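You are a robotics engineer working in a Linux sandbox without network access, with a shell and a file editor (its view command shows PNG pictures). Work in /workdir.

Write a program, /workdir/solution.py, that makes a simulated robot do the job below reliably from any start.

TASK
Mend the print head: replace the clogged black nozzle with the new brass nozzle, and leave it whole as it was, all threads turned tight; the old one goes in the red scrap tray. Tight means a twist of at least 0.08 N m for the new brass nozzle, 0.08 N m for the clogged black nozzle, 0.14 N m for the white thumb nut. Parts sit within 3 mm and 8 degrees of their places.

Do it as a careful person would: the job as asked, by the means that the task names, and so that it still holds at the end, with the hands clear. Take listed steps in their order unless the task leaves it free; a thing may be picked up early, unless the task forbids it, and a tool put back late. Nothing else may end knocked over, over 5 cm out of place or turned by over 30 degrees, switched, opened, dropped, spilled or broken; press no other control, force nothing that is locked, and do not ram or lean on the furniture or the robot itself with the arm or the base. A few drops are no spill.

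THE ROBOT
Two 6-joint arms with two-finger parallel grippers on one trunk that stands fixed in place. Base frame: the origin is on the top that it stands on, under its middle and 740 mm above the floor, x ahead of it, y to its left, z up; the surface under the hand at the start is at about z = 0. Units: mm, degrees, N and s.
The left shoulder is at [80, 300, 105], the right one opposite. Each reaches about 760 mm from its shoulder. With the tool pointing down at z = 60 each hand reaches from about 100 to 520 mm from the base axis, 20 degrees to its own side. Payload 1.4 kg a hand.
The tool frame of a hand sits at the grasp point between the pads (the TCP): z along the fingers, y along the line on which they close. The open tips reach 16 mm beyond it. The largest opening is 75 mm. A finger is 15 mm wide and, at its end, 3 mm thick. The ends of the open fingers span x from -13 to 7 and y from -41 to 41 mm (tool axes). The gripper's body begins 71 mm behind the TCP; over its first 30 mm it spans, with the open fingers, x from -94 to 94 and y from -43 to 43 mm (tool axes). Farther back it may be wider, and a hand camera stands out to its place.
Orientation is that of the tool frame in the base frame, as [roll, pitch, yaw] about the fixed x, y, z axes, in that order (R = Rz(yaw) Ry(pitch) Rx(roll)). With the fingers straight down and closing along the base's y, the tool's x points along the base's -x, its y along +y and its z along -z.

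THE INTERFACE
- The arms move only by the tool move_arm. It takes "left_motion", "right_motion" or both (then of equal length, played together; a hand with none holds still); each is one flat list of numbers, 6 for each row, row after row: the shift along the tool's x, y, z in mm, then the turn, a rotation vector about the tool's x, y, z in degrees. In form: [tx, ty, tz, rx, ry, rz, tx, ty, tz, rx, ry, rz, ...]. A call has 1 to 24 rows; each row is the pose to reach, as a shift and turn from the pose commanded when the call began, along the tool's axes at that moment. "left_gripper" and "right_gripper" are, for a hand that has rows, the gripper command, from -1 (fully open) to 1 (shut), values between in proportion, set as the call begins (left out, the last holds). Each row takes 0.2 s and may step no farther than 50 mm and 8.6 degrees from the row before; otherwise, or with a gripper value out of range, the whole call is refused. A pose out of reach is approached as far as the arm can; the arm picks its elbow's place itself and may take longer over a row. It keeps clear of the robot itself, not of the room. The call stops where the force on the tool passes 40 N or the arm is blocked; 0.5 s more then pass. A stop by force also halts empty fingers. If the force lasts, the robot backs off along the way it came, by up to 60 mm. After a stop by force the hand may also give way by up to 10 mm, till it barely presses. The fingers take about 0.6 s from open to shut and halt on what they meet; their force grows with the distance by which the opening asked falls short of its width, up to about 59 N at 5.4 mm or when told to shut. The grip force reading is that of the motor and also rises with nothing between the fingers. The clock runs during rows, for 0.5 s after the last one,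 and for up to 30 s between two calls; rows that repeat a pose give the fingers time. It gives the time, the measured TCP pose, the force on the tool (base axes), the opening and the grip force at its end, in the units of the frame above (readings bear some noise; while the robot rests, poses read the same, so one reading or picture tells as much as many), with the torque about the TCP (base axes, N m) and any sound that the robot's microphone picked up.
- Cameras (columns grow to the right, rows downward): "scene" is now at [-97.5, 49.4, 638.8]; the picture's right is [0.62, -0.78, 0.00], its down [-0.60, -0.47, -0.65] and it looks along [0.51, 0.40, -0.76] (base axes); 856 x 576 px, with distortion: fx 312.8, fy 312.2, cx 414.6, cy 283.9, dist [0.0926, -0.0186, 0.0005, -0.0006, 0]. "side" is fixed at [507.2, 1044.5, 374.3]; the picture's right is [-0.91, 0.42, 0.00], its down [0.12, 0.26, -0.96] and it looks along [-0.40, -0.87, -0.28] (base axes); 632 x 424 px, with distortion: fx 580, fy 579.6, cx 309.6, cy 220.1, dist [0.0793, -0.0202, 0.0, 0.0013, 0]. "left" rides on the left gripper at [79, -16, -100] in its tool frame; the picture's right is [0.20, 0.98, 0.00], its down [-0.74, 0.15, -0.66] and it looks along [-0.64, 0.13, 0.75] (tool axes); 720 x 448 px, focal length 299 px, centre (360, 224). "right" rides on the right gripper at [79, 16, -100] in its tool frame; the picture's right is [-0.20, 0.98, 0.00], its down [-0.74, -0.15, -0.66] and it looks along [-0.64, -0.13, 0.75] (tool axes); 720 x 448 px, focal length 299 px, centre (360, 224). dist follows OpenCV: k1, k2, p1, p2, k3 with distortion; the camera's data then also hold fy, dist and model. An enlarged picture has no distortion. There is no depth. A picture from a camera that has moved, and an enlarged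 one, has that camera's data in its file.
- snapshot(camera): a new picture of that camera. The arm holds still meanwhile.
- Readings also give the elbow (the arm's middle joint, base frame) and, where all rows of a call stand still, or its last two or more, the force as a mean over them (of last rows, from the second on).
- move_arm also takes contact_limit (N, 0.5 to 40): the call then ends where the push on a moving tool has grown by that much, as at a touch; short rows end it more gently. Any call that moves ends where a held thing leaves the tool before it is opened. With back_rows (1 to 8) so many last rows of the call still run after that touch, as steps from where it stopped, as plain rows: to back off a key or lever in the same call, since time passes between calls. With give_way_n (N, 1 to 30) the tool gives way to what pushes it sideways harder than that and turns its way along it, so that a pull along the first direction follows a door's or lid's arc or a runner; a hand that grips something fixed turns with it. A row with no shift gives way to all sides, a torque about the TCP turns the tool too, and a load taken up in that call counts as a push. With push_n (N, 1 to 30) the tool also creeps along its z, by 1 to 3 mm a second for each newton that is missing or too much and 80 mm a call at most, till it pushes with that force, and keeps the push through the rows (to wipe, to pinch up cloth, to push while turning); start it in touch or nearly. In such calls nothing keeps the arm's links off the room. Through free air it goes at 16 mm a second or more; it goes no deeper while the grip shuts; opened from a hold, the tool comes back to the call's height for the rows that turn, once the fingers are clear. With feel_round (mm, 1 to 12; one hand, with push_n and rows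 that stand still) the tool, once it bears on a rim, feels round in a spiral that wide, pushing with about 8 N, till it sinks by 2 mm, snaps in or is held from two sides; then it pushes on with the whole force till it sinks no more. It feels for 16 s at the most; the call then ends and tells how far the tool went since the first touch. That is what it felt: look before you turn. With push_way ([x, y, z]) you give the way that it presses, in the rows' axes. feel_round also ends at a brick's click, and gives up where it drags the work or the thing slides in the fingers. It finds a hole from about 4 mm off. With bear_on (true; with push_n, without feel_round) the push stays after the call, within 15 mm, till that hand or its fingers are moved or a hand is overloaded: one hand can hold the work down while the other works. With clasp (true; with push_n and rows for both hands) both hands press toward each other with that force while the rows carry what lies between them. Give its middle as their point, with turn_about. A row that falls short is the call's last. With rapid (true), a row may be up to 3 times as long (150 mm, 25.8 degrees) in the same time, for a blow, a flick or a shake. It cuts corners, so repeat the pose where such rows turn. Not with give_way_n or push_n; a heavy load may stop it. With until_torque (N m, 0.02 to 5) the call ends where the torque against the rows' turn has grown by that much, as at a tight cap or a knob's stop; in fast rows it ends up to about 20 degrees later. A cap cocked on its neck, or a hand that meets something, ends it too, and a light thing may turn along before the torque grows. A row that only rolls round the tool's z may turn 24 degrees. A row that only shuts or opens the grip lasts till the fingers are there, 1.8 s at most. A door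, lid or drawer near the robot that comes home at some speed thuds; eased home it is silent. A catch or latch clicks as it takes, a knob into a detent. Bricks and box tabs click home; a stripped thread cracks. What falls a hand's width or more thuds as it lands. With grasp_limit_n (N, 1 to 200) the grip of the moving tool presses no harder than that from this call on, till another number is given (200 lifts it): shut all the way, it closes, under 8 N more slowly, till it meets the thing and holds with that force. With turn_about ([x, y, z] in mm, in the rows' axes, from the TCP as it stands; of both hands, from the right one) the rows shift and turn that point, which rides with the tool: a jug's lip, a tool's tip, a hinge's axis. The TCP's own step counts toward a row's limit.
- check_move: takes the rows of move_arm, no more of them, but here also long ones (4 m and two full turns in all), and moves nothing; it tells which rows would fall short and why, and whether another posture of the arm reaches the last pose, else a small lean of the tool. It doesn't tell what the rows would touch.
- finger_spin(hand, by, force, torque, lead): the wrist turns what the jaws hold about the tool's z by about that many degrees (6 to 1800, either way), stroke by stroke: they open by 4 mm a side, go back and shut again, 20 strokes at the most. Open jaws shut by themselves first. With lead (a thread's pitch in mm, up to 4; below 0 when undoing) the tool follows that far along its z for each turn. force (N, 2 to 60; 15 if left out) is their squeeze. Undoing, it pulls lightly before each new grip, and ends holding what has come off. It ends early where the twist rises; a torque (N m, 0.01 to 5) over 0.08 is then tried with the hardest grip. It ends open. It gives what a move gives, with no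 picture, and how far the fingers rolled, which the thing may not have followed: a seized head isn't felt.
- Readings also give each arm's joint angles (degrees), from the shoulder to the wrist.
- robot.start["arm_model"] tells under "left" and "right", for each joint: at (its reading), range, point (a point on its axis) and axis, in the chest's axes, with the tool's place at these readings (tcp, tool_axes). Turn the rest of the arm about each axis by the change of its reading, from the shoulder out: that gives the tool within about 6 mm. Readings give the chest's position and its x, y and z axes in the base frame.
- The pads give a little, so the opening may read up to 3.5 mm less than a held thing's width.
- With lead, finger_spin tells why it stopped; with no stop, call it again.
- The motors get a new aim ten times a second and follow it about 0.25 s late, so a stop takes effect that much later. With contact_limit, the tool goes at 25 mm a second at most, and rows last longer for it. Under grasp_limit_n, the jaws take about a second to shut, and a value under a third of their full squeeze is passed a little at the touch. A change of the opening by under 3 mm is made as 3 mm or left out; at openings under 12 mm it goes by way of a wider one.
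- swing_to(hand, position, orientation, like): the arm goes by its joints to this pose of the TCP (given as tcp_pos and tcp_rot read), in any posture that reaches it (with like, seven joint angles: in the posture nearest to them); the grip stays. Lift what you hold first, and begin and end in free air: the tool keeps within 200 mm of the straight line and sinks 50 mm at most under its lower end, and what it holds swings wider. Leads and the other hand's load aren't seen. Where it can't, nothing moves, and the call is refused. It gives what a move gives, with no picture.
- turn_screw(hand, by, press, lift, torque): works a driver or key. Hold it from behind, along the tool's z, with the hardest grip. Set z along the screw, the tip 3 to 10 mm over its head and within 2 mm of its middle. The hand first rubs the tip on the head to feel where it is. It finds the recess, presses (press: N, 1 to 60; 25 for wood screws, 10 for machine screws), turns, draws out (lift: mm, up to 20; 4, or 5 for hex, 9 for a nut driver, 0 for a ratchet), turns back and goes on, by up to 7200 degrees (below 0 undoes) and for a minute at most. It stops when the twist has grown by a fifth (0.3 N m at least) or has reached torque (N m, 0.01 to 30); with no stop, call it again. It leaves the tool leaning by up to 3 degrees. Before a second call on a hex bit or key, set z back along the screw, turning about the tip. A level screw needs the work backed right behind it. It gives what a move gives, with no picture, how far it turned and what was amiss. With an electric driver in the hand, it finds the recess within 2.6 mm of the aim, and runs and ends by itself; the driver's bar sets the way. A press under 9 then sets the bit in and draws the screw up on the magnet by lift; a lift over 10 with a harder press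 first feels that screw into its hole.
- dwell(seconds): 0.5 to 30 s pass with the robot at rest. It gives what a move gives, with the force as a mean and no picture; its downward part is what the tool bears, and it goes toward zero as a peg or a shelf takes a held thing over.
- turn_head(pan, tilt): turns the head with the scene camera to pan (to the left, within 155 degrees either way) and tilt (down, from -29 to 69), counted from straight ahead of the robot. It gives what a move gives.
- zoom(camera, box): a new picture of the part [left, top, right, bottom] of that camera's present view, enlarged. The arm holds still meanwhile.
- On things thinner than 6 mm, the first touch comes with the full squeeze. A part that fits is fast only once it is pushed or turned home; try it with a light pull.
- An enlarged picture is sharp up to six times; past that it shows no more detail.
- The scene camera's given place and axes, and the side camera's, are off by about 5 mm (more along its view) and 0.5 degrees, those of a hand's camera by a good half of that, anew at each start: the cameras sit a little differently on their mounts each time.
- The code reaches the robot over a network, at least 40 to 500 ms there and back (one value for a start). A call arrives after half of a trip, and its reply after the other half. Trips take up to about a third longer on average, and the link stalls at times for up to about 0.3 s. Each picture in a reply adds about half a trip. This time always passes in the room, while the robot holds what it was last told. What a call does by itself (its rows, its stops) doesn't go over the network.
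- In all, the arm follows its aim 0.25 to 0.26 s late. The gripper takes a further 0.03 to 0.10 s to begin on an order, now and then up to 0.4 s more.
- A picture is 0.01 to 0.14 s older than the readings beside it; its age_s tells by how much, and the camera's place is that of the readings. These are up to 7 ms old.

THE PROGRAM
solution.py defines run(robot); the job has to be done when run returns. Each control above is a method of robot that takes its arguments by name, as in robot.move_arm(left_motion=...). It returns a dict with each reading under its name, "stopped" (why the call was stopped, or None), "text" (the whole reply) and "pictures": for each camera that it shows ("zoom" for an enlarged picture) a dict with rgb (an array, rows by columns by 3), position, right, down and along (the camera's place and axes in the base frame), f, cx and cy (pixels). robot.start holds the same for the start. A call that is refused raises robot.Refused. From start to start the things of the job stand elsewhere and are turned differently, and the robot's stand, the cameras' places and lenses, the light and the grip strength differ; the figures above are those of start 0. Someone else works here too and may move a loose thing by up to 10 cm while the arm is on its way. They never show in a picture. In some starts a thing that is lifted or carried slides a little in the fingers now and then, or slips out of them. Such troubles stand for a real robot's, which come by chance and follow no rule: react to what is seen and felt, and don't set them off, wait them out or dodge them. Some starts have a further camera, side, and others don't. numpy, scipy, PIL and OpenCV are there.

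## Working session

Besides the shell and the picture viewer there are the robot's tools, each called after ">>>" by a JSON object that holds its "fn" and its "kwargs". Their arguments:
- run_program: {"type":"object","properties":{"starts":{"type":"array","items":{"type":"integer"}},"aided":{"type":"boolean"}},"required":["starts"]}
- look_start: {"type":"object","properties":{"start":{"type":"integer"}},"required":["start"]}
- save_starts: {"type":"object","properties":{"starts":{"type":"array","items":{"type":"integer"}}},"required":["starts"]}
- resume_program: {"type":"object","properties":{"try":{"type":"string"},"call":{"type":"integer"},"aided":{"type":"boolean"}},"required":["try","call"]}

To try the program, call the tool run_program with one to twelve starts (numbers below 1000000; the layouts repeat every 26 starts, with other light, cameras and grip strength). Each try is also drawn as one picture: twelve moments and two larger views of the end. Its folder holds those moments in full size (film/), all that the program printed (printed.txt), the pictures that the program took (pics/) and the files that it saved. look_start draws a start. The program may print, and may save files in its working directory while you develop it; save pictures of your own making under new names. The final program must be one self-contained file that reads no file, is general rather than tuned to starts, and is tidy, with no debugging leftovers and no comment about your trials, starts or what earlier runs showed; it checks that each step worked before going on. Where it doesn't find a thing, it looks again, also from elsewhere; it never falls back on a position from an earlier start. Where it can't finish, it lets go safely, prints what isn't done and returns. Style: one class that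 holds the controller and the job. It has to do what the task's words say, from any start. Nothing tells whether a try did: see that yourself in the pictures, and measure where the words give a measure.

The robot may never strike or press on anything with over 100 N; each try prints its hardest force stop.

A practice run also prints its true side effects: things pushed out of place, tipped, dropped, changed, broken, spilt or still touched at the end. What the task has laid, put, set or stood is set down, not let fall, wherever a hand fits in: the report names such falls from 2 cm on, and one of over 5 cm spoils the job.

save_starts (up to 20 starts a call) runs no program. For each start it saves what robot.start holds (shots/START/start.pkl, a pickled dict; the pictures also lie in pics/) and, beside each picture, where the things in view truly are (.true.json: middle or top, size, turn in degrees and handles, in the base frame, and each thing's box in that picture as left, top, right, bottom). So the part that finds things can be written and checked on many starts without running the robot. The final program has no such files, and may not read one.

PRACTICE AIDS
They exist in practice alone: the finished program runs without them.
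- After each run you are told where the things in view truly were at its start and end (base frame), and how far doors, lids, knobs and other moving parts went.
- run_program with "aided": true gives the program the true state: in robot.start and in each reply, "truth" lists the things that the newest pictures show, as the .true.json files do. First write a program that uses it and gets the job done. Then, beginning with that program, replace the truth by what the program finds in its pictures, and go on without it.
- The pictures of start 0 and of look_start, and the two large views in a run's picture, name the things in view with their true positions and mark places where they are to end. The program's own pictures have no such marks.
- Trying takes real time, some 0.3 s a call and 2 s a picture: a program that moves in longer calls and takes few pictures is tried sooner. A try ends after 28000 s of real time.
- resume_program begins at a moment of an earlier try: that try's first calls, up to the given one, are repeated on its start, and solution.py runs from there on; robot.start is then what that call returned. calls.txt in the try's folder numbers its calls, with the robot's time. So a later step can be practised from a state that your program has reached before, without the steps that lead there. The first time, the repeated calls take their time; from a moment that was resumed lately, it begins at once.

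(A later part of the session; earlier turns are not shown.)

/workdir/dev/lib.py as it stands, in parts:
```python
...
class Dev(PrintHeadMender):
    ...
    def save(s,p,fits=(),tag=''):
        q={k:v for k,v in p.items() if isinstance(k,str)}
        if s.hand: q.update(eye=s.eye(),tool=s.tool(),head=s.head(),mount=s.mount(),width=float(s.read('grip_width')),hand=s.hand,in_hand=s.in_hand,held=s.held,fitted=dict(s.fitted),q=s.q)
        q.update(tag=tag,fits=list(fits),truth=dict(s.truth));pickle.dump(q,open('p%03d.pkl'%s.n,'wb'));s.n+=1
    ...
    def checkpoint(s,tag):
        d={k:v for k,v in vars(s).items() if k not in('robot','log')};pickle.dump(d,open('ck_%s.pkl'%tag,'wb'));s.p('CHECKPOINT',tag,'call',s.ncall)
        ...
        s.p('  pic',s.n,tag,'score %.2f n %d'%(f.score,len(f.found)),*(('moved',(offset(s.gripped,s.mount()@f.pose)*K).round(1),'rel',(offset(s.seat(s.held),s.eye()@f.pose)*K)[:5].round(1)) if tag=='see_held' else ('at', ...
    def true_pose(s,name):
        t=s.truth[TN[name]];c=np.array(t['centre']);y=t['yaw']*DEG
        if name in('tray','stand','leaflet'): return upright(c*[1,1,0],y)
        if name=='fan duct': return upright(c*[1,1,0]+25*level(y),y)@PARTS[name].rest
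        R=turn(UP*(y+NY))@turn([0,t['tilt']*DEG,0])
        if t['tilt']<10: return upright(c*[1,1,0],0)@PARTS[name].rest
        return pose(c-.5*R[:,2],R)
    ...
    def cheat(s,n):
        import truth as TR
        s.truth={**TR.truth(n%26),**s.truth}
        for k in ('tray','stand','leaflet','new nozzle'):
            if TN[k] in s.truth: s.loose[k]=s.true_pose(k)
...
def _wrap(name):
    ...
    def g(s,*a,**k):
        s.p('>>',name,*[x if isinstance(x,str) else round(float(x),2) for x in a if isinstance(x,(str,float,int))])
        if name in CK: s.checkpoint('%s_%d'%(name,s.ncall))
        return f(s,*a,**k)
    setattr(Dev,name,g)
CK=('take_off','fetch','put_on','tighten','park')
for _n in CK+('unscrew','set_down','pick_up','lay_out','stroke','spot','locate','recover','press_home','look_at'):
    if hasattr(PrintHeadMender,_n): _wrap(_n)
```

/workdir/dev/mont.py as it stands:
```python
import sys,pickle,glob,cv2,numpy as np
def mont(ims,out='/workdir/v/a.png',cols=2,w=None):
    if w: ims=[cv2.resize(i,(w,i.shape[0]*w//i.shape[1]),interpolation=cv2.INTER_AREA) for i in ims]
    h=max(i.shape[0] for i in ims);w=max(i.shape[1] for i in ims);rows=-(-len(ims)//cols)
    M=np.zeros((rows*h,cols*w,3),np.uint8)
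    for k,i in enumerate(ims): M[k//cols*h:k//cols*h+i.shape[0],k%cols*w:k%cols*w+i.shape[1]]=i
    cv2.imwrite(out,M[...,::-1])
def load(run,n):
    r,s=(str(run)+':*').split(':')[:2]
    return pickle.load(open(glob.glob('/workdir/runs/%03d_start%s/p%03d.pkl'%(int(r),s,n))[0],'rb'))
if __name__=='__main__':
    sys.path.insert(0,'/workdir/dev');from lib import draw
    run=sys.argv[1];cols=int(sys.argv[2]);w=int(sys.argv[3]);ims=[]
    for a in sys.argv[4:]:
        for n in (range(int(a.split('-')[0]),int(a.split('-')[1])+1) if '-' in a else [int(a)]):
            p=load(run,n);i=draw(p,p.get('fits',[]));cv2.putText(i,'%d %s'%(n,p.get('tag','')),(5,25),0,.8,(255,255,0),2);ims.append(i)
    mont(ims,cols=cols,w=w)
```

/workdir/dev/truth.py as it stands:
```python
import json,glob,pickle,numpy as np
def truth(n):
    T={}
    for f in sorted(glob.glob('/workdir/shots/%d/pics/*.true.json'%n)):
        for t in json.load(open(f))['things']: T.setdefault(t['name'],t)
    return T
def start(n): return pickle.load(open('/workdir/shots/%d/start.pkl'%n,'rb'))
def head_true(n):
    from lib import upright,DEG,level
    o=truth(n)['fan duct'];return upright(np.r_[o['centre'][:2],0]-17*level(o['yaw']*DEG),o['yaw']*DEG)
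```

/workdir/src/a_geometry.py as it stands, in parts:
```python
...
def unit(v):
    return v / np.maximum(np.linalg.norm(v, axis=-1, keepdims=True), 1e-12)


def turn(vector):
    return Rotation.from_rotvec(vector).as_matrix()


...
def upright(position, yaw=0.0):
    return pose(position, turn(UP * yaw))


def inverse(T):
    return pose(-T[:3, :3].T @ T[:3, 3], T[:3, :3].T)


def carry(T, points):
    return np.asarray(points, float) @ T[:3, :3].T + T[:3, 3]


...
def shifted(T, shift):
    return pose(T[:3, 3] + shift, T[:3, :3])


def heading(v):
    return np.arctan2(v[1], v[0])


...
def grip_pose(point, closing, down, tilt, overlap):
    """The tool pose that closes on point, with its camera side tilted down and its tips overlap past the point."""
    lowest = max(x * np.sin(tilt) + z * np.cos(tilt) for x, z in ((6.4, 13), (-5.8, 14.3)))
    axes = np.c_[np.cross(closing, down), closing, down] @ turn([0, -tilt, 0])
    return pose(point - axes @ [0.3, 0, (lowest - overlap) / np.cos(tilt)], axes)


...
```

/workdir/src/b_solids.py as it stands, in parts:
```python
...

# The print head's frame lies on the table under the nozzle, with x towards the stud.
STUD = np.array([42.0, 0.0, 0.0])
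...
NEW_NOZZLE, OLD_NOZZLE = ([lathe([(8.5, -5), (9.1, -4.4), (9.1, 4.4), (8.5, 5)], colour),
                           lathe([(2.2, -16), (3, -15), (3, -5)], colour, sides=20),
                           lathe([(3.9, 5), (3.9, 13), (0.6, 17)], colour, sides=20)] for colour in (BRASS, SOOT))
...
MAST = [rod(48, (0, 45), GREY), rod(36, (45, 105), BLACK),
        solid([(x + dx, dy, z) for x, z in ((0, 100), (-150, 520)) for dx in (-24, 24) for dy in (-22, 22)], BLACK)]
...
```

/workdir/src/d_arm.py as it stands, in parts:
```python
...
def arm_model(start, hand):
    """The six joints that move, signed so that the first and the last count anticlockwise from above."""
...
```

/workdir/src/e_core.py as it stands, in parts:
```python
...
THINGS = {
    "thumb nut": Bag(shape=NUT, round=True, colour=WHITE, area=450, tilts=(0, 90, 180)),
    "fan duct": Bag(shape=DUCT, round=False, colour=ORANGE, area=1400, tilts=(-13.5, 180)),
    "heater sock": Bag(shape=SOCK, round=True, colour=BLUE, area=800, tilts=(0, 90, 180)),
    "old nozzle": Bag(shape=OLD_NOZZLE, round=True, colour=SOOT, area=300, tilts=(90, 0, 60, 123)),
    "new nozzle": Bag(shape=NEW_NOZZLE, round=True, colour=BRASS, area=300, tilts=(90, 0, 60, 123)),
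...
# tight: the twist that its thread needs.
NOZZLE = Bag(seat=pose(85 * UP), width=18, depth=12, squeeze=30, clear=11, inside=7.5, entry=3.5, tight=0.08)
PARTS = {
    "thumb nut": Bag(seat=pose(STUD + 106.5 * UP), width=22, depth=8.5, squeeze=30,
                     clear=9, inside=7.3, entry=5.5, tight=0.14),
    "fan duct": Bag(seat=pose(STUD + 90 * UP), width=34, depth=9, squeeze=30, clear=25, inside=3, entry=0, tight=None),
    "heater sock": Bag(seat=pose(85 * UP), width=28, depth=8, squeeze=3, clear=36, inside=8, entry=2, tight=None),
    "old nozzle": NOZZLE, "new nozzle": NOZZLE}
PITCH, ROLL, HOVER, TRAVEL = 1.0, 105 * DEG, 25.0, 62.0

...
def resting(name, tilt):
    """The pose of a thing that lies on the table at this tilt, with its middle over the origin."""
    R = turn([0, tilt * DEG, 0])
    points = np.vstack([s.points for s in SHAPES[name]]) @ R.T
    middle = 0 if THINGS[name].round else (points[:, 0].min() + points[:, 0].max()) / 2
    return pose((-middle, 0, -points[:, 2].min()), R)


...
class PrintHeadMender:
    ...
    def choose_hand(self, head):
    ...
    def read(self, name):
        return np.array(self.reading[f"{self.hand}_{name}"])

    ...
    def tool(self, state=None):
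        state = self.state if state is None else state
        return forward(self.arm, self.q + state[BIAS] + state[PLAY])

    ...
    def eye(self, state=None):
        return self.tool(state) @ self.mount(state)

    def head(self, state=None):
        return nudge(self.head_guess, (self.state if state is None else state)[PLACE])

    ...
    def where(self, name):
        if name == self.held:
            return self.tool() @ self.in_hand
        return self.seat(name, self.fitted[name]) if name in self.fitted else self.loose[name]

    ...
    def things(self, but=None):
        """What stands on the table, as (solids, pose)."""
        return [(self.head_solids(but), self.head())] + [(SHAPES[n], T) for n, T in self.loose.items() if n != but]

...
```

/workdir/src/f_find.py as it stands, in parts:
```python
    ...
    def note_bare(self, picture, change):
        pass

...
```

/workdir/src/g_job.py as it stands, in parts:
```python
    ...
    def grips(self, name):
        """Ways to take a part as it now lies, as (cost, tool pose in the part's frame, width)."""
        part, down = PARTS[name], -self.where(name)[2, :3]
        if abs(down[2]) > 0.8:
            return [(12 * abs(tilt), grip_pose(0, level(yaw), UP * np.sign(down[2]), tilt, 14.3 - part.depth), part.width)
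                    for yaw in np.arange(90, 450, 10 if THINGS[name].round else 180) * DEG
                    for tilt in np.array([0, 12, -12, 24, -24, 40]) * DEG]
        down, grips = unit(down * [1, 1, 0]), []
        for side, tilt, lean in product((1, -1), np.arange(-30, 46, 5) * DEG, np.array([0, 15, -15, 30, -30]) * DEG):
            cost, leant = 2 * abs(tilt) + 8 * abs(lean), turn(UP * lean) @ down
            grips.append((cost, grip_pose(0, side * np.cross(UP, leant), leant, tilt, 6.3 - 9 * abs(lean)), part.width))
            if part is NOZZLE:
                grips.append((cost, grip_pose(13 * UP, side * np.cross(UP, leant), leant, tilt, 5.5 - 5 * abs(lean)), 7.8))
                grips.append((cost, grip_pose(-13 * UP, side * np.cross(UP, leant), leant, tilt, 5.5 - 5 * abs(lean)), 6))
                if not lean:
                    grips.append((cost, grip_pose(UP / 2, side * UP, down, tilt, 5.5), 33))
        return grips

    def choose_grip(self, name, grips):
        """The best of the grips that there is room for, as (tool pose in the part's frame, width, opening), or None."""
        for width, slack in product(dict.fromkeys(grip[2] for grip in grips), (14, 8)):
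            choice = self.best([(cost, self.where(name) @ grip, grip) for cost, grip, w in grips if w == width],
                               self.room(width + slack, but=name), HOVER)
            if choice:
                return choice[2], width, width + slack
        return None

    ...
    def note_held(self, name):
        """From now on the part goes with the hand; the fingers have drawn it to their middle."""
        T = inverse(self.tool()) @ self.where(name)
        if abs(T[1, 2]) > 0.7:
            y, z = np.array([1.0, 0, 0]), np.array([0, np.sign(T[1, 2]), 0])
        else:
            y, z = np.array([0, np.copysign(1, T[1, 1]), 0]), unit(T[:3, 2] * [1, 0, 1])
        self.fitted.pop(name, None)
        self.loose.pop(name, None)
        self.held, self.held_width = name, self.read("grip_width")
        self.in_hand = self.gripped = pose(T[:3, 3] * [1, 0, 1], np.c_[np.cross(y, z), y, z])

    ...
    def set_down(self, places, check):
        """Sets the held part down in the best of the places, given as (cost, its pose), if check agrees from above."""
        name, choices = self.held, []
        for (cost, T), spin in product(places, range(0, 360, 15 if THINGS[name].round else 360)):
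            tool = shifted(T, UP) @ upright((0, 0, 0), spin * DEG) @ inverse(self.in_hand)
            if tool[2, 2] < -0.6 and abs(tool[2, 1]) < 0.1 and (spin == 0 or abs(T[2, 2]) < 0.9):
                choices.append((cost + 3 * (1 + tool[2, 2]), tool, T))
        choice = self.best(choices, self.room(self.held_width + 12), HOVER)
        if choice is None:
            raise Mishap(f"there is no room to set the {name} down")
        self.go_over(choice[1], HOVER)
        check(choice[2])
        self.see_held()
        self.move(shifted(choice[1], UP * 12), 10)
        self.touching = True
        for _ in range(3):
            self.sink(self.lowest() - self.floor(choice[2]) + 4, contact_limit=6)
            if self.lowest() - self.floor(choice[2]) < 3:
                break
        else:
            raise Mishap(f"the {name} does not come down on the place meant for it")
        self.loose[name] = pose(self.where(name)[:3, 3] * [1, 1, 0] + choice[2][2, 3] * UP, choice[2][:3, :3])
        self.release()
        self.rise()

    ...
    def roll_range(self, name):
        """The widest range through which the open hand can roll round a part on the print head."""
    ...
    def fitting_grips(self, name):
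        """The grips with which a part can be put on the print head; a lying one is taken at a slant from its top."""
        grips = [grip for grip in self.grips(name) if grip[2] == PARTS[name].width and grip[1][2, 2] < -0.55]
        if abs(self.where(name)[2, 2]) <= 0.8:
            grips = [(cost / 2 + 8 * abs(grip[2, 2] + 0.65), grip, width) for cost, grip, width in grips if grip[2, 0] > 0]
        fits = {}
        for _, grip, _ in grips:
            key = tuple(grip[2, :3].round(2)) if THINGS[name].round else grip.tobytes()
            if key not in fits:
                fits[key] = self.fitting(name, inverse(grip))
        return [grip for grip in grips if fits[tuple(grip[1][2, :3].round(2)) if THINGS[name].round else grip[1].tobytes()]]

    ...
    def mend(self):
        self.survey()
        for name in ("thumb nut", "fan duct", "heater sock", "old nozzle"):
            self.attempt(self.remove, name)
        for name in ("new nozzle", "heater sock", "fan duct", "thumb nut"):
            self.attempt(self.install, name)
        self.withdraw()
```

```bash
cd /workdir/dev; cat > feas.py <<'EOF'
from lib import *
import truth as TR
def make(n):
    class R: start=TR.start(n)
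    s=Dev(R);s.choose_hand(TR.head_true(n));s.cheat(n);return s
def desc(s,name,c):
    if not c: return 'NONE'
    T=s.where(name)@c[0];return 'w%g/%g tilt%d lean%d'%(c[1],c[2],-np.arcsin(T[2,0])/DEG,np.arcsin(T[2,1])/DEG)
if __name__=='__main__':
  os.chdir('/tmp')
  for n in map(int,sys.argv[1:]):
    s=make(n);o=[n];t=time.time()
    for name in ("thumb nut", "fan duct", "heater sock", "old nozzle"):
        if PARTS[name].tight:
            try: o.append((np.array(s.roll_range(name))/DEG).round())
            except Mishap: o.append('NOROLL')
        else: o.append(desc(s,name,s.choose_grip(name,s.grips(name))))
        del s.fitted[name]
    name='new nozzle';c=s.choose_grip(name,s.fitting_grips(name));o+=['| direct',desc(s,name,c)]
    if not c: o+=['| any',desc(s,name,s.choose_grip(name,s.grips(name)))]
    print(*o,'%.0fs'%(time.time()-t))
EOF
python3 feas.py $(seq 0 25)
```

```text
0 [-105.  105.] w34/48 tilt0 lean0 w28/42 tilt0 lean0 [-105.  105.] | direct w18/32 tilt33 lean14 0s
1 [-105.  105.] w34/48 tilt0 lean0 w28/42 tilt0 lean0 [-105.  105.] | direct NONE | any w18/32 tilt0 lean0 0s
2 [-105.  105.] w34/48 tilt0 lean0 w28/42 tilt0 lean0 [-105.  105.] | direct NONE | any w18/32 tilt-5 lean0 0s
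3 [-105.  105.] w34/48 tilt0 lean0 w28/42 tilt0 lean0 [-105.  105.] | direct w18/32 tilt39 lean0 0s
4 [-105.  105.] w34/48 tilt0 lean0 w28/42 tilt0 lean0 [-105.  105.] | direct w18/32 tilt38 lean-14 0s
5 [-105.  105.] w34/48 tilt0 lean0 w28/42 tilt0 lean0 [-105.  105.] | direct w18/26 tilt29 lean29 0s
6 [-105.  105.] w34/48 tilt0 lean0 w28/42 tilt0 lean0 [-105.  105.] | direct w18/32 tilt39 lean0 0s
7 [-5. 95.] w34/48 tilt12 lean0 w28/42 tilt0 lean0 [-105.  105.] | direct NONE | any w7.8/21.8 tilt-28 lean14 1s
8 [-105.  105.] w34/48 tilt0 lean0 w28/42 tilt0 lean0 [-105.  105.] | direct NONE | any w18/32 tilt10 lean0 1s
9 [-105.  105.] w34/48 tilt0 lean0 w28/42 tilt0 lean0 [-105.  105.] | direct NONE | any w18/26 tilt29 lean29 1s
10 [-105.  105.] w34/48 tilt0 lean0 w28/42 tilt0 lean0 [-105.  105.] | direct w18/32 tilt39 lean0 0s
11 [-105.  105.] w34/48 tilt0 lean0 w28/42 tilt0 lean0 [-105.  105.] | direct NONE | any w18/32 tilt0 lean0 0s
12 [-105.  105.] w34/48 tilt0 lean0 w28/42 tilt0 lean0 [-105.  105.] | direct NONE | any w18/32 tilt-8 lean0 0s
13 [-105.  105.] w34/48 tilt0 lean0 w28/42 tilt0 lean0 [-105.  105.] | direct NONE | any w18/32 tilt0 lean14 1s
14 [-105.  105.] w34/48 tilt0 lean0 w28/42 tilt0 lean0 [-105.  105.] | direct w18/32 tilt39 lean0 0s
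15 [-105.  105.] w34/48 tilt0 lean0 w28/42 tilt0 lean0 [-105.  105.] | direct NONE | any w18/32 tilt0 lean0 0s
16 [-105.  105.] w34/48 tilt0 lean0 w28/42 tilt0 lean0 [-105.  105.] | direct w18/32 tilt34 lean0 0s
17 [-105.  105.] w34/48 tilt0 lean0 w28/42 tilt0 lean0 [-105.  105.] | direct NONE | any w18/32 tilt0 lean0 0s
18 [-105.  105.] w34/48 tilt0 lean0 w28/42 tilt0 lean0 [-105.  105.] | direct NONE | any w6/20 tilt0 lean0 1s
19 [-105.  105.] w34/48 tilt0 lean0 w28/42 tilt0 lean0 [-105.  105.] | direct NONE | any w18/32 tilt0 lean0 1s
20 [-105.  105.] w34/48 tilt0 lean0 w28/42 tilt0 lean0 [-105.  105.] | direct w18/32 tilt33 lean-14 0s
21 [-105.  105.] w34/48 tilt0 lean0 w28/42 tilt0 lean0 [-105.  105.] | direct w18/32 tilt34 lean0 0s
22 [-105.  105.] w34/48 tilt0 lean0 w28/42 tilt0 lean0 [-105.  105.] | direct w18/32 tilt39 lean0 0s
23 [-105.  105.] w34/48 tilt0 lean0 w28/42 tilt0 lean0 [-105.  105.] | direct NONE | any w18/32 tilt0 lean0 1s
24 [-105.  105.] w34/48 tilt0 lean0 w28/42 tilt0 lean0 [-105.  105.] | direct w18/32 tilt38 lean-14 1s
25 [-105.  105.] w34/48 tilt0 lean0 w28/42 tilt0 lean0 [-105.  105.] | direct NONE | any w18/32 tilt0 lean0 1s
```

```bash
cd /workdir; python3 - <<'EOF'
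p='src/g_job.py';s=open(p).read()
a=s.index("        down, grips = unit(down * [1, 1, 0]), []");b=s.index("    def choose_grip(")
s=s[:a]+'''        grips = []
        for side, tilt, lean in product((1, -1), np.arange(-30, 46, 5) * DEG, np.array([0, 15, -15, 30, -30]) * DEG):
            cost, way = 2 * abs(tilt) + 8 * abs(lean), turn(UP * lean) @ unit(down * [1, 1, 0])
            grip = grip_pose(0, side * np.cross(UP, way), way, tilt, 6.3 - 9 * abs(lean))
            grips.append((cost, grip, part.width))
            for end, width in part.stems:
                grip = grip_pose(0, side * np.cross(UP, way), way, tilt, 5.5 - 5 * abs(lean))
                edge = carry(grip, FINGER_EDGE)
                by_collar, on_stem = ((end * edge[np.abs(edge @ way) < radius, 2]).min() for radius in (8.5, 1))
                if on_stem - by_collar < 3.5:
                    grips.append((cost, shifted(grip, end * UP * (6.5 - by_collar)), width))
            if part.stems and not lean and ENDS:
                grips.append((cost, grip_pose(UP / 2, side * UP, way, tilt, 5.5), 33))
        return grips

'''+s[b:]
s=s.replace("for width, slack in product(dict.fromkeys(grip[2] for grip in grips), (14, 8)):","for width, slack in product(sorted({grip[2] for grip in grips}, key=lambda w: (w > 30, -w)), (14, 8)):")
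s=s.replace("for cost, grip, width in grips if grip[2, 0] > 0]","for cost, grip, width in grips if grip[2, 0] > 0 and cost < 4]")
open(p,'w').write(s)
p='src/e_core.py';s=open(p).read()
s=s.replace("entry=3.5, tight=0.08)","entry=3.5, tight=0.08,\n             stems=((1, 7.8), (-1, 6)))").replace("tight=0.14)","tight=0.14, stems=())").replace("tight=None)","tight=None, stems=())")
s=s.replace("PITCH, ROLL,","ENDS = True\nPITCH, ROLL,")
open(p,'w').write(s)
p='src/b_solids.py';s=open(p).read()
s=s.replace('''# The print head's frame''','''FINGER_EDGE = np.vstack([np.linspace(a, b, 40) for a, b in (
    ((6.4, 0, -12.4), (6.4, 0, 13)), ((5.15, 0, 14.3), (-5.8, 0, 14.3)), ((-5.8, 0, 14.3), (-28.2, 0, -12.4)))])

# The print head's frame''')
open(p,'w').write(s)
EOF
cd dev; python3 feas.py 5 7 9 18; cat > feas2.py <<'EOF'
from feas import *
from collections import Counter
os.chdir('/tmp');rng=np.random.default_rng(1);C=Counter()
for n in (0,1,2,4,7,19,20,24,9,21):
    s=make(n);s.fitted={};name='new nozzle';k=0
    while k<30:
        near=k%2
        p=np.r_[rng.uniform(-80,110),rng.uniform(-65,65),0] if near else np.r_[rng.uniform(-120,250),rng.uniform(-135,150),0]
        on=-50<p[0]<78 and abs(p[1])<37
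        T=s.head()@upright(p+UP*9.9*on,rng.uniform(0,6.3))@resting(name,90);P=carry(T,np.vstack([q.points for q in NEW_NOZZLE]))
        A=arm_model(s.start,s.hand)
        if np.linalg.norm((T[:3,3]-A.points[0])[:2])<75 or any((((carry(inverse(U),P)@q.planes[:,:3].T+q.planes[:,3]).max(1))<0).any() for S,U in s.things(name)+[(MAST,np.eye(4))] for q in S): continue
        if carry(inverse(s.loose['leaflet']),T[:3,3])[1]>-97: continue
        k+=1;s.loose[name]=T;c=s.choose_grip(name,s.grips(name));C[near,c and c[1]]+=1
        if not c or c[1]==33: print(n,p[:2].round(),round(heading(inverse(s.head())[:3,:3]@T[:3,2])/DEG),c and c[1],'base',np.linalg.norm((T[:3,3]-A.points[0])[:2]).round(),'leaflet',(-97-carry(inverse(s.loose['leaflet']),T[:3,3])[1]).round())
print(C)
EOF
python3 feas2.py
```

```text
5 [-105.  105.] w34/48 tilt0 lean0 w28/42 tilt0 lean0 [-105.  105.] | direct NONE | any w18/32 tilt0 lean0 1s
7 [-5. 95.] w34/48 tilt12 lean0 w28/42 tilt0 lean0 [-105.  105.] | direct NONE | any w7.8/21.8 tilt-28 lean14 1s
9 [-105.  105.] w34/48 tilt0 lean0 w28/42 tilt0 lean0 [-105.  105.] | direct NONE | any w18/26 tilt29 lean29 1s
18 [-105.  105.] w34/48 tilt0 lean0 w28/42 tilt0 lean0 [-105.  105.] | direct NONE | any w6/20 tilt0 lean0 1s
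0 [-41. -31.] -89 33 base 122.0 leaflet 187.0
20 [-47.  -1.] -121 None base 181.0 leaflet 187.0
Counter({(0, 18): 150, (1, 18): 142, (1, 7.8): 3, (1, 6): 3, (1, 33): 1, (1, None): 1})
```

```bash
cd /workdir; python3 - <<'EOF'
p='src/g_job.py';s=open(p).read()
s=s.replace('''            if part.stems and not lean and ENDS:
                grips.append((cost, grip_pose(UP / 2, side * UP, way, tilt, 5.5), 33))
''','').replace("key=lambda w: (w > 30, -w))","reverse=True)")
s=s.replace('''        if abs(T[1, 2]) > 0.7:
            y, z = np.array([1.0, 0, 0]), np.array([0, np.sign(T[1, 2]), 0])
        else:
            y, z = np.array([0, np.copysign(1, T[1, 1]), 0]), unit(T[:3, 2] * [1, 0, 1])
''','''        y, z = np.array([0, np.copysign(1, T[1, 1]), 0]), unit(T[:3, 2] * [1, 0, 1])
''')
s=s.replace("for (cost, T), spin in product(places, range(0, 360, 15 if THINGS[name].round else 360)):","for (cost, T), spin in product(places, (0, 180) if THINGS[name].round else (0,)):")
s=s.replace('''            if tool[2, 2] < -0.6 and abs(tool[2, 1]) < 0.1 and (spin == 0 or abs(T[2, 2]) < 0.9):
''','''            if tool[2, 2] < -0.6:
''')
open(p,'w').write(s)
p='src/e_core.py';s=open(p).read()
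s=s.replace("ENDS = True\n","")
open(p,'w').write(s)
p='dev/lib.py';s=open(p).read()
s=s.replace("""    def true_pose(s,name):""","""    def note_bare(s,picture,c):
        s.p('  pic',s.n,'bare n',len(c),'top',np.sort(c)[::-1][[0,min(11,len(c)-1)]].round(3) if len(c) else '');s.save(picture,tag='bare')
    def true_pose(s,name):""")
s=s.replace("CK=('take_off','fetch','put_on','tighten','park')","CK=('remove','install','put_on','tighten','park','scrap')")
s=s.replace("'recover','press_home',","'recover','press_home','take_off','fetch','withdraw',")
s=s.replace("""        return f(s,*a,**k)
""","""        try: return f(s,*a,**k)
        except Exception as e:
            if name in('remove','install','recover'): s.p('!!',name,repr(e))
            raise
""")
open(p,'w').write(s)
EOF
cat > solution.py <<'EOF'
import sys;sys.path.insert(0,'/workdir/dev')
from lib import *
import traceback
def run(robot):
    n=int(os.getcwd().split('start')[-1]);s=Dev(robot)
    try: s.mend();s.checkpoint('done');print('done')
    except Exception: s.p(traceback.format_exc());print(traceback.format_exc()[-300:])
EOF
```

```text
(no output)
```

>>> {"fn": "run_program", "kwargs": {"starts": [2,7]}}

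```text
start 2: the program ran to its end; ended at 699 s after 367 calls; force stops 0; side effects: hot sock is still touched; picture: runs/028_start2/film.png
truly, at the start (base frame, mm): fan duct middle [320.0, -349.0, 90.0], turned -45.0 degrees; new brass nozzle middle [246.0, -391.0, 9.0], turned 38.0 degrees; heater sock middle [308.0, -337.0, 80.0], turned -45.0 degrees; white thumb nut middle [337.0, -367.0, 105.0], turned -45.0 degrees; clogged black nozzle middle [308.0, -337.0, 86.0], turned -45.0 degrees; red scrap tray inside top [122.0, -96.0, 4.0], turned -71.0 degrees; mug middle [180.0, 363.0, 48.0], turned 155.0 degrees; print head leaflet middle [484.0, -114.0, 133.0], turned -38.0 degrees; nozzle stand middle [481.0, -443.0, 9.0], turned -14.0 degrees; red scrap tray middle [122.0, -96.0, 14.0], turned -71.0 degrees
truly, at the end (base frame, mm): fan duct middle [306.0, -196.0, 5.0], turned 20.0 degrees; new brass nozzle middle [308.0, -337.0, 86.0], turned -154.0 degrees; heater sock middle [365.0, -255.0, 141.0], turned 99.0 degrees; white thumb nut middle [280.0, -448.0, 7.0], turned -122.0 degrees; clogged black nozzle middle [125.0, -94.0, 21.0], turned -168.0 degrees; red scrap tray inside top [122.0, -96.0, 4.0], turned -71.0 degrees; print head leaflet middle [484.0, -114.0, 133.0], turned -38.0 degrees; mug middle [180.0, 363.0, 48.0], turned 155.0 degrees; nozzle stand middle [481.0, -443.0, 9.0], turned -14.0 degrees; red scrap tray middle [122.0, -96.0, 14.0], turned -71.0 degrees
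Try 1: the fingers did not shut on the heater sock.
Try 2: there is no room to set the heater sock down.
Try 3: there is no room to set the heater sock down.
Try 4: there is no room to set the heater sock down.
Try 5: there is no room to set the heater sock down.
Try 6: there is no room to set the heater sock down.
Try 7: there is no room to set the heater sock down.
Try 8: there is no room to set the heater sock down.
.mend();s.checkpoint('done');print('done')
         ~~~~~~^^
  File "ALL", line 1508, in mend
    self.attempt(self.install, name)
    ~~~~~~~~~~~~^^^^^^^^^^^^^^^^^^^^
  File "ALL", line 1492, in attempt
    raise Mishap(f"the {name} is not dealt with")
lib.Mishap: the heater sock is not dealt with

start 7: the program ran to its end; ended at 632 s after 404 calls; force stops 0; side effects: hot sock is still touched; picture: runs/028_start7/film.png
truly, at the start (base frame, mm): fan duct middle [75.0, 105.0, 90.0], turned -135.0 degrees; new brass nozzle middle [66.0, 144.0, 17.0], turned -153.0 degrees; heater sock middle [87.0, 117.0, 80.0], turned -135.0 degrees; white thumb nut middle [57.0, 87.0, 105.0], turned -135.0 degrees; clogged black nozzle middle [87.0, 117.0, 86.0], turned -135.0 degrees; red scrap tray inside top [299.0, 262.0, 4.0], turned -117.0 degrees; red scrap tray middle [299.0, 262.0, 14.0], turned -117.0 degrees; print head leaflet middle [320.0, -15.0, 133.0], turned -126.0 degrees; mug middle [788.0, 245.0, 48.0], turned 65.0 degrees
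truly, at the end (base frame, mm): fan duct middle [236.0, 140.0, 5.0], turned -122.0 degrees; new brass nozzle middle [87.0, 117.0, 86.0], turned 124.0 degrees; heater sock middle [130.0, -14.0, 143.0], turned -135.0 degrees; white thumb nut middle [161.0, 42.0, 7.0], turned -148.0 degrees; clogged black nozzle middle [303.0, 260.0, 21.0], turned -80.0 degrees; red scrap tray inside top [299.0, 262.0, 4.0], turned -117.0 degrees; print head leaflet middle [320.0, -15.0, 133.0], turned -126.0 degrees; nozzle stand middle [-148.0, 83.0, 9.0], turned -137.0 degrees; red scrap tray middle [299.0, 262.0, 14.0], turned -117.0 degrees
Try 1: the heater sock slipped out of the fingers.
Try 2: there is no room to set the heater sock down.
Try 3: there is no room to set the heater sock down.
Try 4: there is no room to set the heater sock down.
Try 5: there is no room to set the heater sock down.
Try 6: there is no room to set the heater sock down.
Try 7: there is no room to set the heater sock down.
Try 8: there is no room to set the heater sock down.
.mend();s.checkpoint('done');print('done')
         ~~~~~~^^
  File "ALL", line 1508, in mend
    self.attempt(self.install, name)
    ~~~~~~~~~~~~^^^^^^^^^^^^^^^^^^^^
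  File "ALL", line 1492, in attempt
    raise Mishap(f"the {name} is not dealt with")
lib.Mishap: the heater sock is not dealt with
```

```bash
cd /workdir; dev/lg 028_start2 | awk '/take_off heater sock/,/remove old/' | cut -c1-175; dev/lg 028_start2 | awk '/install heater sock/,0' | head -52| cut -c1-175
```

```text
>> take_off heater sock
#142 260s/254 1r {'gripper': -0.12} -> p [-89.2 123 60.3] z [5.8 13 ] j6 -2 F [-0.8 -1.1 -1.3] Tz -0.03 w 41.9 0.1
#143 265s/257 18r -> p [2.5 1.1 118.8] z [0.4 0 ] j6 -32 F [-4.6 1.4 -1.9] Tz -0.07 w 41.9 0.1
 pic 56 see_head score 0.62 n 681 surprise [1.4 -1.1 0.1 -0.2 -0.2 0.7]
 pic 57 see_fitted score 0.77 n 908 at [-0.1 0 85.5]
#145 268s/260 7r -> p [1.2 -0.6 119.6] z [0.2 -0.1] j6 -31 F [-0.1 0.7 3.1] Tz -0.07 w 41.9 0.0
 pic 58 see_head score 0.62 n 693 surprise [-0.3 -0.6 -0.2 -0.1 0 0.4]
 pic 59 see_fitted score 0.80 n 916 at [0 0 85.6]
#147 271s/262 7r -> p [-0.1 -2.1 117.7] z [-0.1 -0.2] j6 -31 F [5.4 -0.5 1.8] Tz -0.02 w 41.9 0.0
 pic 60 see_head score 0.62 n 682 surprise [0.1 0 0 0 0 0.2]
 pic 61 see_fitted score 0.79 n 918 at [-0.1 0.1 85.6]
#149 274s/264 7r -> p [1.1 -1.1 119.1] z [0.2 0 ] j6 -31 F [1.7 -0.5 2.7] Tz -0.08 w 41.9 0.1
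 pic 62 see_head score 0.62 n 691 surprise [-0.3 0.3 -0.1 0 0 0.2]
 pic 63 see_fitted score 0.80 n 915 at [0 0.1 85.7]
#151 276s/267 7r -> p [0 -1.2 117.8] z [0.1 -0.1] j6 -31 F [3.8 -0.1 1.1] Tz -0.07 w 41.9 0.1
 pic 64 see_head score 0.62 n 689 surprise [0.3 -0.1 -0.1 0 -0.1 0.2]
 pic 65 see_fitted score 0.80 n 916 at [0 0.1 85.7]
#153 280s/270 10r {'contact_limit': 12} -> p [-0.1 -0.7 95.4] z [0.3 0.1] j6 -31 F [-1.2 0 2.2] Tz 0.02 w 41.9 0.0
 pic 66 see_head score 0.61 n 670 surprise [-0.4 0.1 0 0 0.1 0.2]
 pic 67 see_fitted score 0.78 n 922 at [0 0.1 85.5]
#155 282s/272 1r {'contact_limit': 12} -> p [0.5 -0.7 93 ] z [0.4 0.1] j6 -31 F [-0.3 0.4 2.1] Tz -0.05 w 41.9 0.1
 pic 68 see_head score 0.60 n 667 surprise [-0.3 -0.4 0 -0.1 0 0.2]
 pic 69 see_fitted score 0.78 n 922 at [0 0.1 85.4]
#157 284s/274 1r {'grasp_limit_n': 30, 'gripper': 1.0} -> p [0.3 0 92.2] z [0.3 0 ] j6 -31 F [-4.5 1.2 0 ] Tz -0.06 w 27.4 27.5
#158 289s/279 18r -> p [2.2 0.7 134.3] z [0.6 0.3] j6 -31 F [-1.4 1.8 -3.4] Tz -0.04 w 27.4 27.3 heard: pop
#159 290s/279 1r {'grasp_limit_n': 3, 'gripper': 1.0} -> p [1.5 0.6 134.5] z [0.5 0.2] j6 -31 F [1.7 -1.3 -1.6] Tz 0.0 w 27.7 6.7
 pic 70 see_held score 0.65 n 1002 moved [0.7 -0.3 -1.5 0.3 -0.6 0 ] rel [1.6 0.7 41.3 0.4 -0.8]
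>> park
CHECKPOINT park_160 call 160
>> set_down
#161 298s/289 24r -> p [1.1 66.4 97.8] z [3.1 3.6] j6 56 F [-2.1 -0.9 1.4] Tz -0.06 w 27.7 6.1
#162 300s/291 8r -> p [-21.1 97.8 61.1] z [0.6 0 ] j6 84 F [-0.4 0.7 2.8] Tz -0.07 w 27.7 7.2
 pic 71 bare n 383 top [0.09 0.04]
 pic 72 see_held score 0.65 n 976 moved [1.2 -0.3 -1.9 -0.1 -1.3 0 ] rel [-20.4 99.2 -33 0.5 -1.1]
#165 303s/295 3r -> p [-20.3 99.5 39.5] z [0.7 0.1] j6 84 F [-4.3 -0.5 -0.2] Tz 0.07 w 27.7 7.0
#166 306s/298 11r {'contact_limit': 6} -> p [-19.9 99.3 25.9] z [0.5 -0.2] j6 84 F [-0.6 -0.6 4.8] Tz 0.03 w 27.7 6.5
#167 307s/298 1r {'gripper': -0.06} -> p [-19.9 99 24.6] z [0.5 0 ] j6 84 F [1.5 1.1 1.3] Tz 0.04 w 39.9 0.0
#168 309s/300 8r -> p [-19.5 100.7 59.2] z [0.7 0.3] j6 84 F [0.4 0.2 -3 ] Tz 0.01 w 39.9 0.0
 pic 73 see_loose score 0.78 n 997 surprise [0.2 -0.3 -1.3 -0.3 -1.5 0 ]
>> remove old nozzle
>> install heater sock
CHECKPOINT install_334 call 334
>> fetch heater sock
>> pick_up heater sock
#335 638s/580 1r {'gripper': -0.12} -> p [-0.5 0.6 120.5] z [-0.3 0.3] j6 -104 F [-4.7 0.9 -3.3] Tz 0.03 w 41.9 0.0
#336 644s/583 24r -> p [-28.4 50.3 125.2] z [2.7 7.5] j6 -9 F [-3.1 -0.9 -0.3] Tz -0.03 w 41.9 0.0
#337 650s/586 24r -> p [-21.6 96.3 65.8] z [-0.3 0.6] j6 81 F [0.4 -0.2 2.5] Tz -0.06 w 41.9 0.0
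#338 651s/587 2r -> p [-22.9 101.1 62.7] z [-0.3 0 ] j6 86 F [-0.8 -1.5 2.4] Tz -0.08 w 41.9 0.0
 pic 150 see_loose score 0.77 n 998 surprise [-0.1 1.2 -1.5 -0.2 -1.3 -0.1]
#340 654s/589 7r -> p [-20.1 100.7 51.2] z [0 0] j6 86 F [-0.3 1 1.8] Tz 0.03 w 41.9 0.1
 pic 151 see_loose score 0.76 n 999 surprise [-1 0.7 -0.6 -0.3 -1.2 -0.1]
#342 657s/591 7r -> p [-18.5 98.7 52.1] z [0.1 -0.2] j6 85 F [-1.2 0.9 2.6] Tz 0.03 w 41.9 0.1
 pic 152 see_loose score 0.76 n 1000 surprise [0.1 -0.1 -0.1 -0.4 -1.2 0 ]
#344 660s/594 11r {'contact_limit': 12} -> p [-18.5 97.8 26.3] z [0.2 -0.3] j6 85 F [-0.1 0.6 2.7] Tz 0.02 w 41.9 0.1
 pic 153 see_loose score 0.75 n 1007 surprise [0.4 -0.4 -0.4 -0.3 -1.1 0 ]
#346 664s/597 1r {'grasp_limit_n': 3, 'gripper': 1.0} -> p [-18.6 97.3 25.4] z [0.4 -0.3] j6 85 F [3.1 0.3 1.2] Tz -0.01 w 22.4 7.3
!! install Mishap('the fingers did not shut on the heater sock')
>> recover heater sock
#347 665s/598 1r {'gripper': -0.07} -> p [-18.7 97.4 25.4] z [0.4 -0.3] j6 85 F [2.1 0.9 1.4] Tz -0.01 w 39.6 0.1
#348 667s/599 8r -> p [-17.6 100.8 60.2] z [0.6 0.2] j6 85 F [-0.1 -0.4 -3.8] Tz 0.04 w 39.6 0.2
#349 668s/599 1r {'gripper': -1.0} -> p [-16.9 100.3 62.3] z [0.5 0 ] j6 85 F [-2.6 -0.4 -1.2] Tz 0.0 w 74.9 0.0
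>> locate heater sock
>> spot heater sock
 pic 154 spot score 0.85 n 818 at [-19.2 97.9 8.2]
>> install heater sock
CHECKPOINT install_351 call 351
>> fetch heater sock
>> pick_up heater sock
#352 673s/604 1r {'gripper': -0.12} -> p [-17.2 100.7 62.2] z [0.5 0 ] j6 85 F [-1.4 -0.4 -0.4] Tz 0.03 w 41.9 0.1
#353 675s/605 6r -> p [-21.3 97.8 62.1] z [-0.1 0.4] j6 67 F [-5.8 -0.3 -1.8] Tz 0.05 w 41.9 0.2
 pic 155 see_loose score 0.85 n 817 surprise [-0.2 0.4 0.1 -1.3 -0.4 0 ]
#355 678s/607 7r -> p [-21.5 97.4 42.8] z [-0.4 -0.4] j6 65 F [0.9 0.6 3.2] Tz 0.03 w 41.9 0.1
 pic 156 see_loose score 0.86 n 856 surprise [-0.9 -0.3 0.7 -1.1 -0.5 0 ]
#357 681s/609 7r -> p [-20.1 99 41.2] z [0 0] j6 66 F [-0.1 0.2 2.7] Tz 0.0 w 41.9 0.0
 pic 157 see_loose score 0.86 n 818 surprise [0 0.6 0.4 -1 -0.4 0 ]
#359 684s/612 11r {'contact_limit': 12} -> p [-19.6 97.1 17.4] z [-0.1 -0.2] j6 65 F [-2.2 0.5 6 ] Tz 0.05 w 41.9 0.1
 pic 158 see_loose score 0.81 n 951 surprise [-0.5 0.1 -0.1 -1 -0.4 0.1]
#361 687s/615 1r {'grasp_limit_n': 3, 'gripper': 1.0} -> p [-19.3 97.2 17 ] z [0 -0] j6 66 F [4.7 3.1 7.1] Tz -0.02 w 25.7 4.1
#362 690s/618 10r -> p [-17.5 99.9 57.7] z [0.3 0.4] j6 66 F [0.4 0.1 -3.3] Tz 0.04 w 25.4 3.1
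 pic 159 see_held score 0.51 n 680 moved [-0.9 0.3 0.5 0.3 -1 0 ] rel [-18.4 99.8 -36.3 -158.8 82 ]
>> park
CHECKPOINT park_363 call 363
>> set_down
!! install Mishap('there is no room to set the heater sock down')
>> recover heater sock
#364 693s/622 6r -> p [-18.8 98.6 82.8] z [0.1 0.4] j6 66 F [0.3 0.5 -4.3] Tz -0.04 w 25.4 2.8
>> install heater sock
CHECKPOINT install_364 call 364
>> fetch heater sock
>> park
CHECKPOINT park_364 call 364
>> set_down
```

```bash
cd /workdir; dev/lg 028_start7 | grep -n "!!" | head -3; dev/lg 028_start7 | awk '/take_off heater sock/,/remove old/' | cut -c1-175 | tail -42
```

```text
521:!! install Mishap('the heater sock slipped out of the fingers')
550:!! install Mishap('there is no room to set the heater sock down')
559:!! install Mishap('there is no room to set the heater sock down')
>> take_off heater sock
#214 304s/322 1r {'gripper': -0.12} -> p [-97.9 91.3 62.7] z [23.6 6.7] j6 -80 F [-2.3 1.1 -2.8] Tz 0.0 w 41.8 0.0
#215 309s/326 19r -> p [-0.6 1 117.2] z [0.1 0.1] j6 -44 F [1.4 1.5 0.8] Tz -0.09 w 41.8 0.1
 pic 74 see_head score 0.75 n 663 surprise [0.9 1.1 1.3 0.2 -0.2 0.4]
 pic 75 see_fitted score 0.84 n 913 at [-0.2 -0.1 85.8]
#217 312s/328 7r -> p [-0.3 -1 118.6] z [-0.3 0.2] j6 -42 F [1 -2.6 2.3] Tz -0.05 w 41.8 0.0
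 pic 76 see_head score 0.75 n 656 surprise [0.2 0.2 0.4 0.1 -0.1 0.2]
 pic 77 see_fitted score 0.84 n 905 at [-0.2 -0.1 85.9]
#219 315s/331 10r {'contact_limit': 12} -> p [0.3 -0.6 94.7] z [-0.2 0.2] j6 -42 F [-0.5 -0.1 2.1] Tz -0.05 w 41.8 0.1
 pic 78 see_head score 0.75 n 623 surprise [-0.5 0.2 0.3 0 0.1 0.2]
 pic 79 see_fitted score 0.83 n 909 at [0 -0.1 85.3]
#221 317s/333 1r {'grasp_limit_n': 30, 'gripper': 1.0} -> p [0.6 -0.5 93.6] z [-0.1 0.1] j6 -42 F [-0.8 2.6 -0.2] Tz 0.01 w 27.1 26.7
#222 321s/338 18r -> p [1.6 1 135.6] z [0.2 0.4] j6 -42 F [1 1.5 -2 ] Tz 0.0 w 27.1 26.6 heard: pop
#223 322s/339 1r {'grasp_limit_n': 3, 'gripper': 1.0} -> p [1.5 1.2 136.5] z [0.2 0.4] j6 -42 F [0.1 0.8 0.2] Tz -0.05 w 27.8 6.9
 pic 80 see_held score 0.69 n 1018 moved [0.3 0.5 -1.5 -1.1 1.4 0 ] rel [1.9 2.3 42 -0.7 1.2]
>> park
CHECKPOINT park_224 call 224
>> set_down
#225 328s/347 14r -> p [61.4 118.5 63 ] z [0.7 1.8] j6 -37 F [-0.9 6.6 -1 ] Tz -0.05 w 27.8 7.0
 pic 81 bare n 422 top [0.06 0.04]
 pic 82 see_held score 0.71 n 1002 moved [0 0.3 -1.3 0 -0.7 0 ] rel [61.1 120.5 -31.4 1.9 -1.9]
#228 330s/351 3r -> p [60 119 42.5] z [0.8 1.3] j6 -37 F [-2.2 0.2 3.1] Tz 0.07 w 27.8 6.3
#229 333s/354 12r {'contact_limit': 6} -> p [60.6 119.9 28.6] z [1.1 1.4] j6 -38 F [-0.9 0.1 -0.1] Tz -0.01 w 27.8 6.8 stopped in row 12 (left hand): the force on the tool cha
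#230 334s/355 1r {'gripper': -0.06} -> p [60.8 119.9 28.7] z [1.1 1.4] j6 -38 F [-1.2 -3.7 0.3] Tz 0.01 w 39.8 0.0
#231 336s/356 7r -> p [61.4 122 58.9] z [1.3 1.6] j6 -38 F [-0.6 -0.7 -4 ] Tz 0.01 w 39.8 0.2
 pic 83 see_loose score 0.83 n 988 surprise [-0.4 -0.5 1.3 -0.1 0.9 0 ]
>> remove old nozzle
```

```bash
cd /workdir; dev/lg 028_start7 | sed -n 508,530p | cut -c1-250;  python3 dev/mont.py 28:2 3 560 153 154 159 
```

```text
>> pick_up heater sock
#370 580s/593 1r {'gripper': -0.12} -> p [-0.8 -0.5 120.3] z [-0.1 0.1] j6 -104 F [0.1 -0.1 0.2] Tz -0.02 w 41.8 0.1
#371 585s/596 24r -> p [53.7 118.2 68.7] z [0 0.3] j6 -20 F [-1.3 5.6 -2.8] Tz -0.08 w 41.8 0.0
#372 586s/597 1r -> p [56.3 120.7 62.1] z [0 0.2] j6 -18 F [-1.8 7 -1.8] Tz -0.04 w 41.8 0.1
 pic 153 see_loose score 0.83 n 1012 surprise [-1.9 -4.6 -0.4 -0.7 1 0.1]
#374 588s/600 7r -> p [59.5 124.4 52.5] z [0.2 0.2] j6 -18 F [-0.2 -0.3 2.6] Tz -0.03 w 41.8 0.1
 pic 154 see_loose score 0.82 n 991 surprise [-1 1.3 -0.1 -0.5 0.8 0 ]
#376 591s/602 7r -> p [60.3 121.4 51.7] z [0.1 0.1] j6 -18 F [0.5 -0.8 1.8] Tz 0.03 w 41.8 0.0
 pic 155 see_loose score 0.82 n 1015 surprise [-0.1 -0.5 0.1 -0.5 0.8 0 ]
#378 594s/606 10r {'contact_limit': 12} -> p [60.6 120.6 26.8] z [0 0.2] j6 -18 F [-0.5 1.2 2.6] Tz -0.01 w 41.8 0.1
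 pic 156 see_loose score 0.80 n 1124 surprise [-1 0.3 0.3 -0.5 0.9 0 ]
#380 596s/609 1r {'grasp_limit_n': 3, 'gripper': 1.0} -> p [60.3 120.3 25.8] z [0 0] j6 -18 F [-0.5 6.8 0.2] Tz -0.01 w 25.0 4.4
#381 599s/612 8r -> p [60.8 122.3 59.3] z [0.2 0.3] j6 -18 F [0.8 -1.1 -0.5] Tz 0.02 w 9.4 0.0 stopped in row 8 (left hand): the held thing left the tool; the commanded pose is now the measured one
!! install Mishap('the heater sock slipped out of the fingers')
>> recover heater sock
#382 600s/613 1r {'gripper': -0.07} -> p [60.8 122.3 59.2] z [0.2 0.3] j6 -18 F [-0.5 -1.1 -0.6] Tz -0.03 w 39.6 0.1
#383 602s/614 6r -> p [61.1 123 81.5] z [0.2 0.4] j6 -18 F [0.1 -0.3 -3 ] Tz -0.01 w 39.6 0.0
#384 603s/614 1r {'gripper': -1.0} -> p [60.9 122.5 82.6] z [0.1 0.2] j6 -19 F [0.4 -0.7 -2.2] Tz -0.02 w 74.6 0.1
>> locate heater sock
>> spot heater sock
 pic 157 spot score 0.88 n 813 at [60 123.5 8.4]
>> install heater sock
CHECKPOINT install_386 call 386
```

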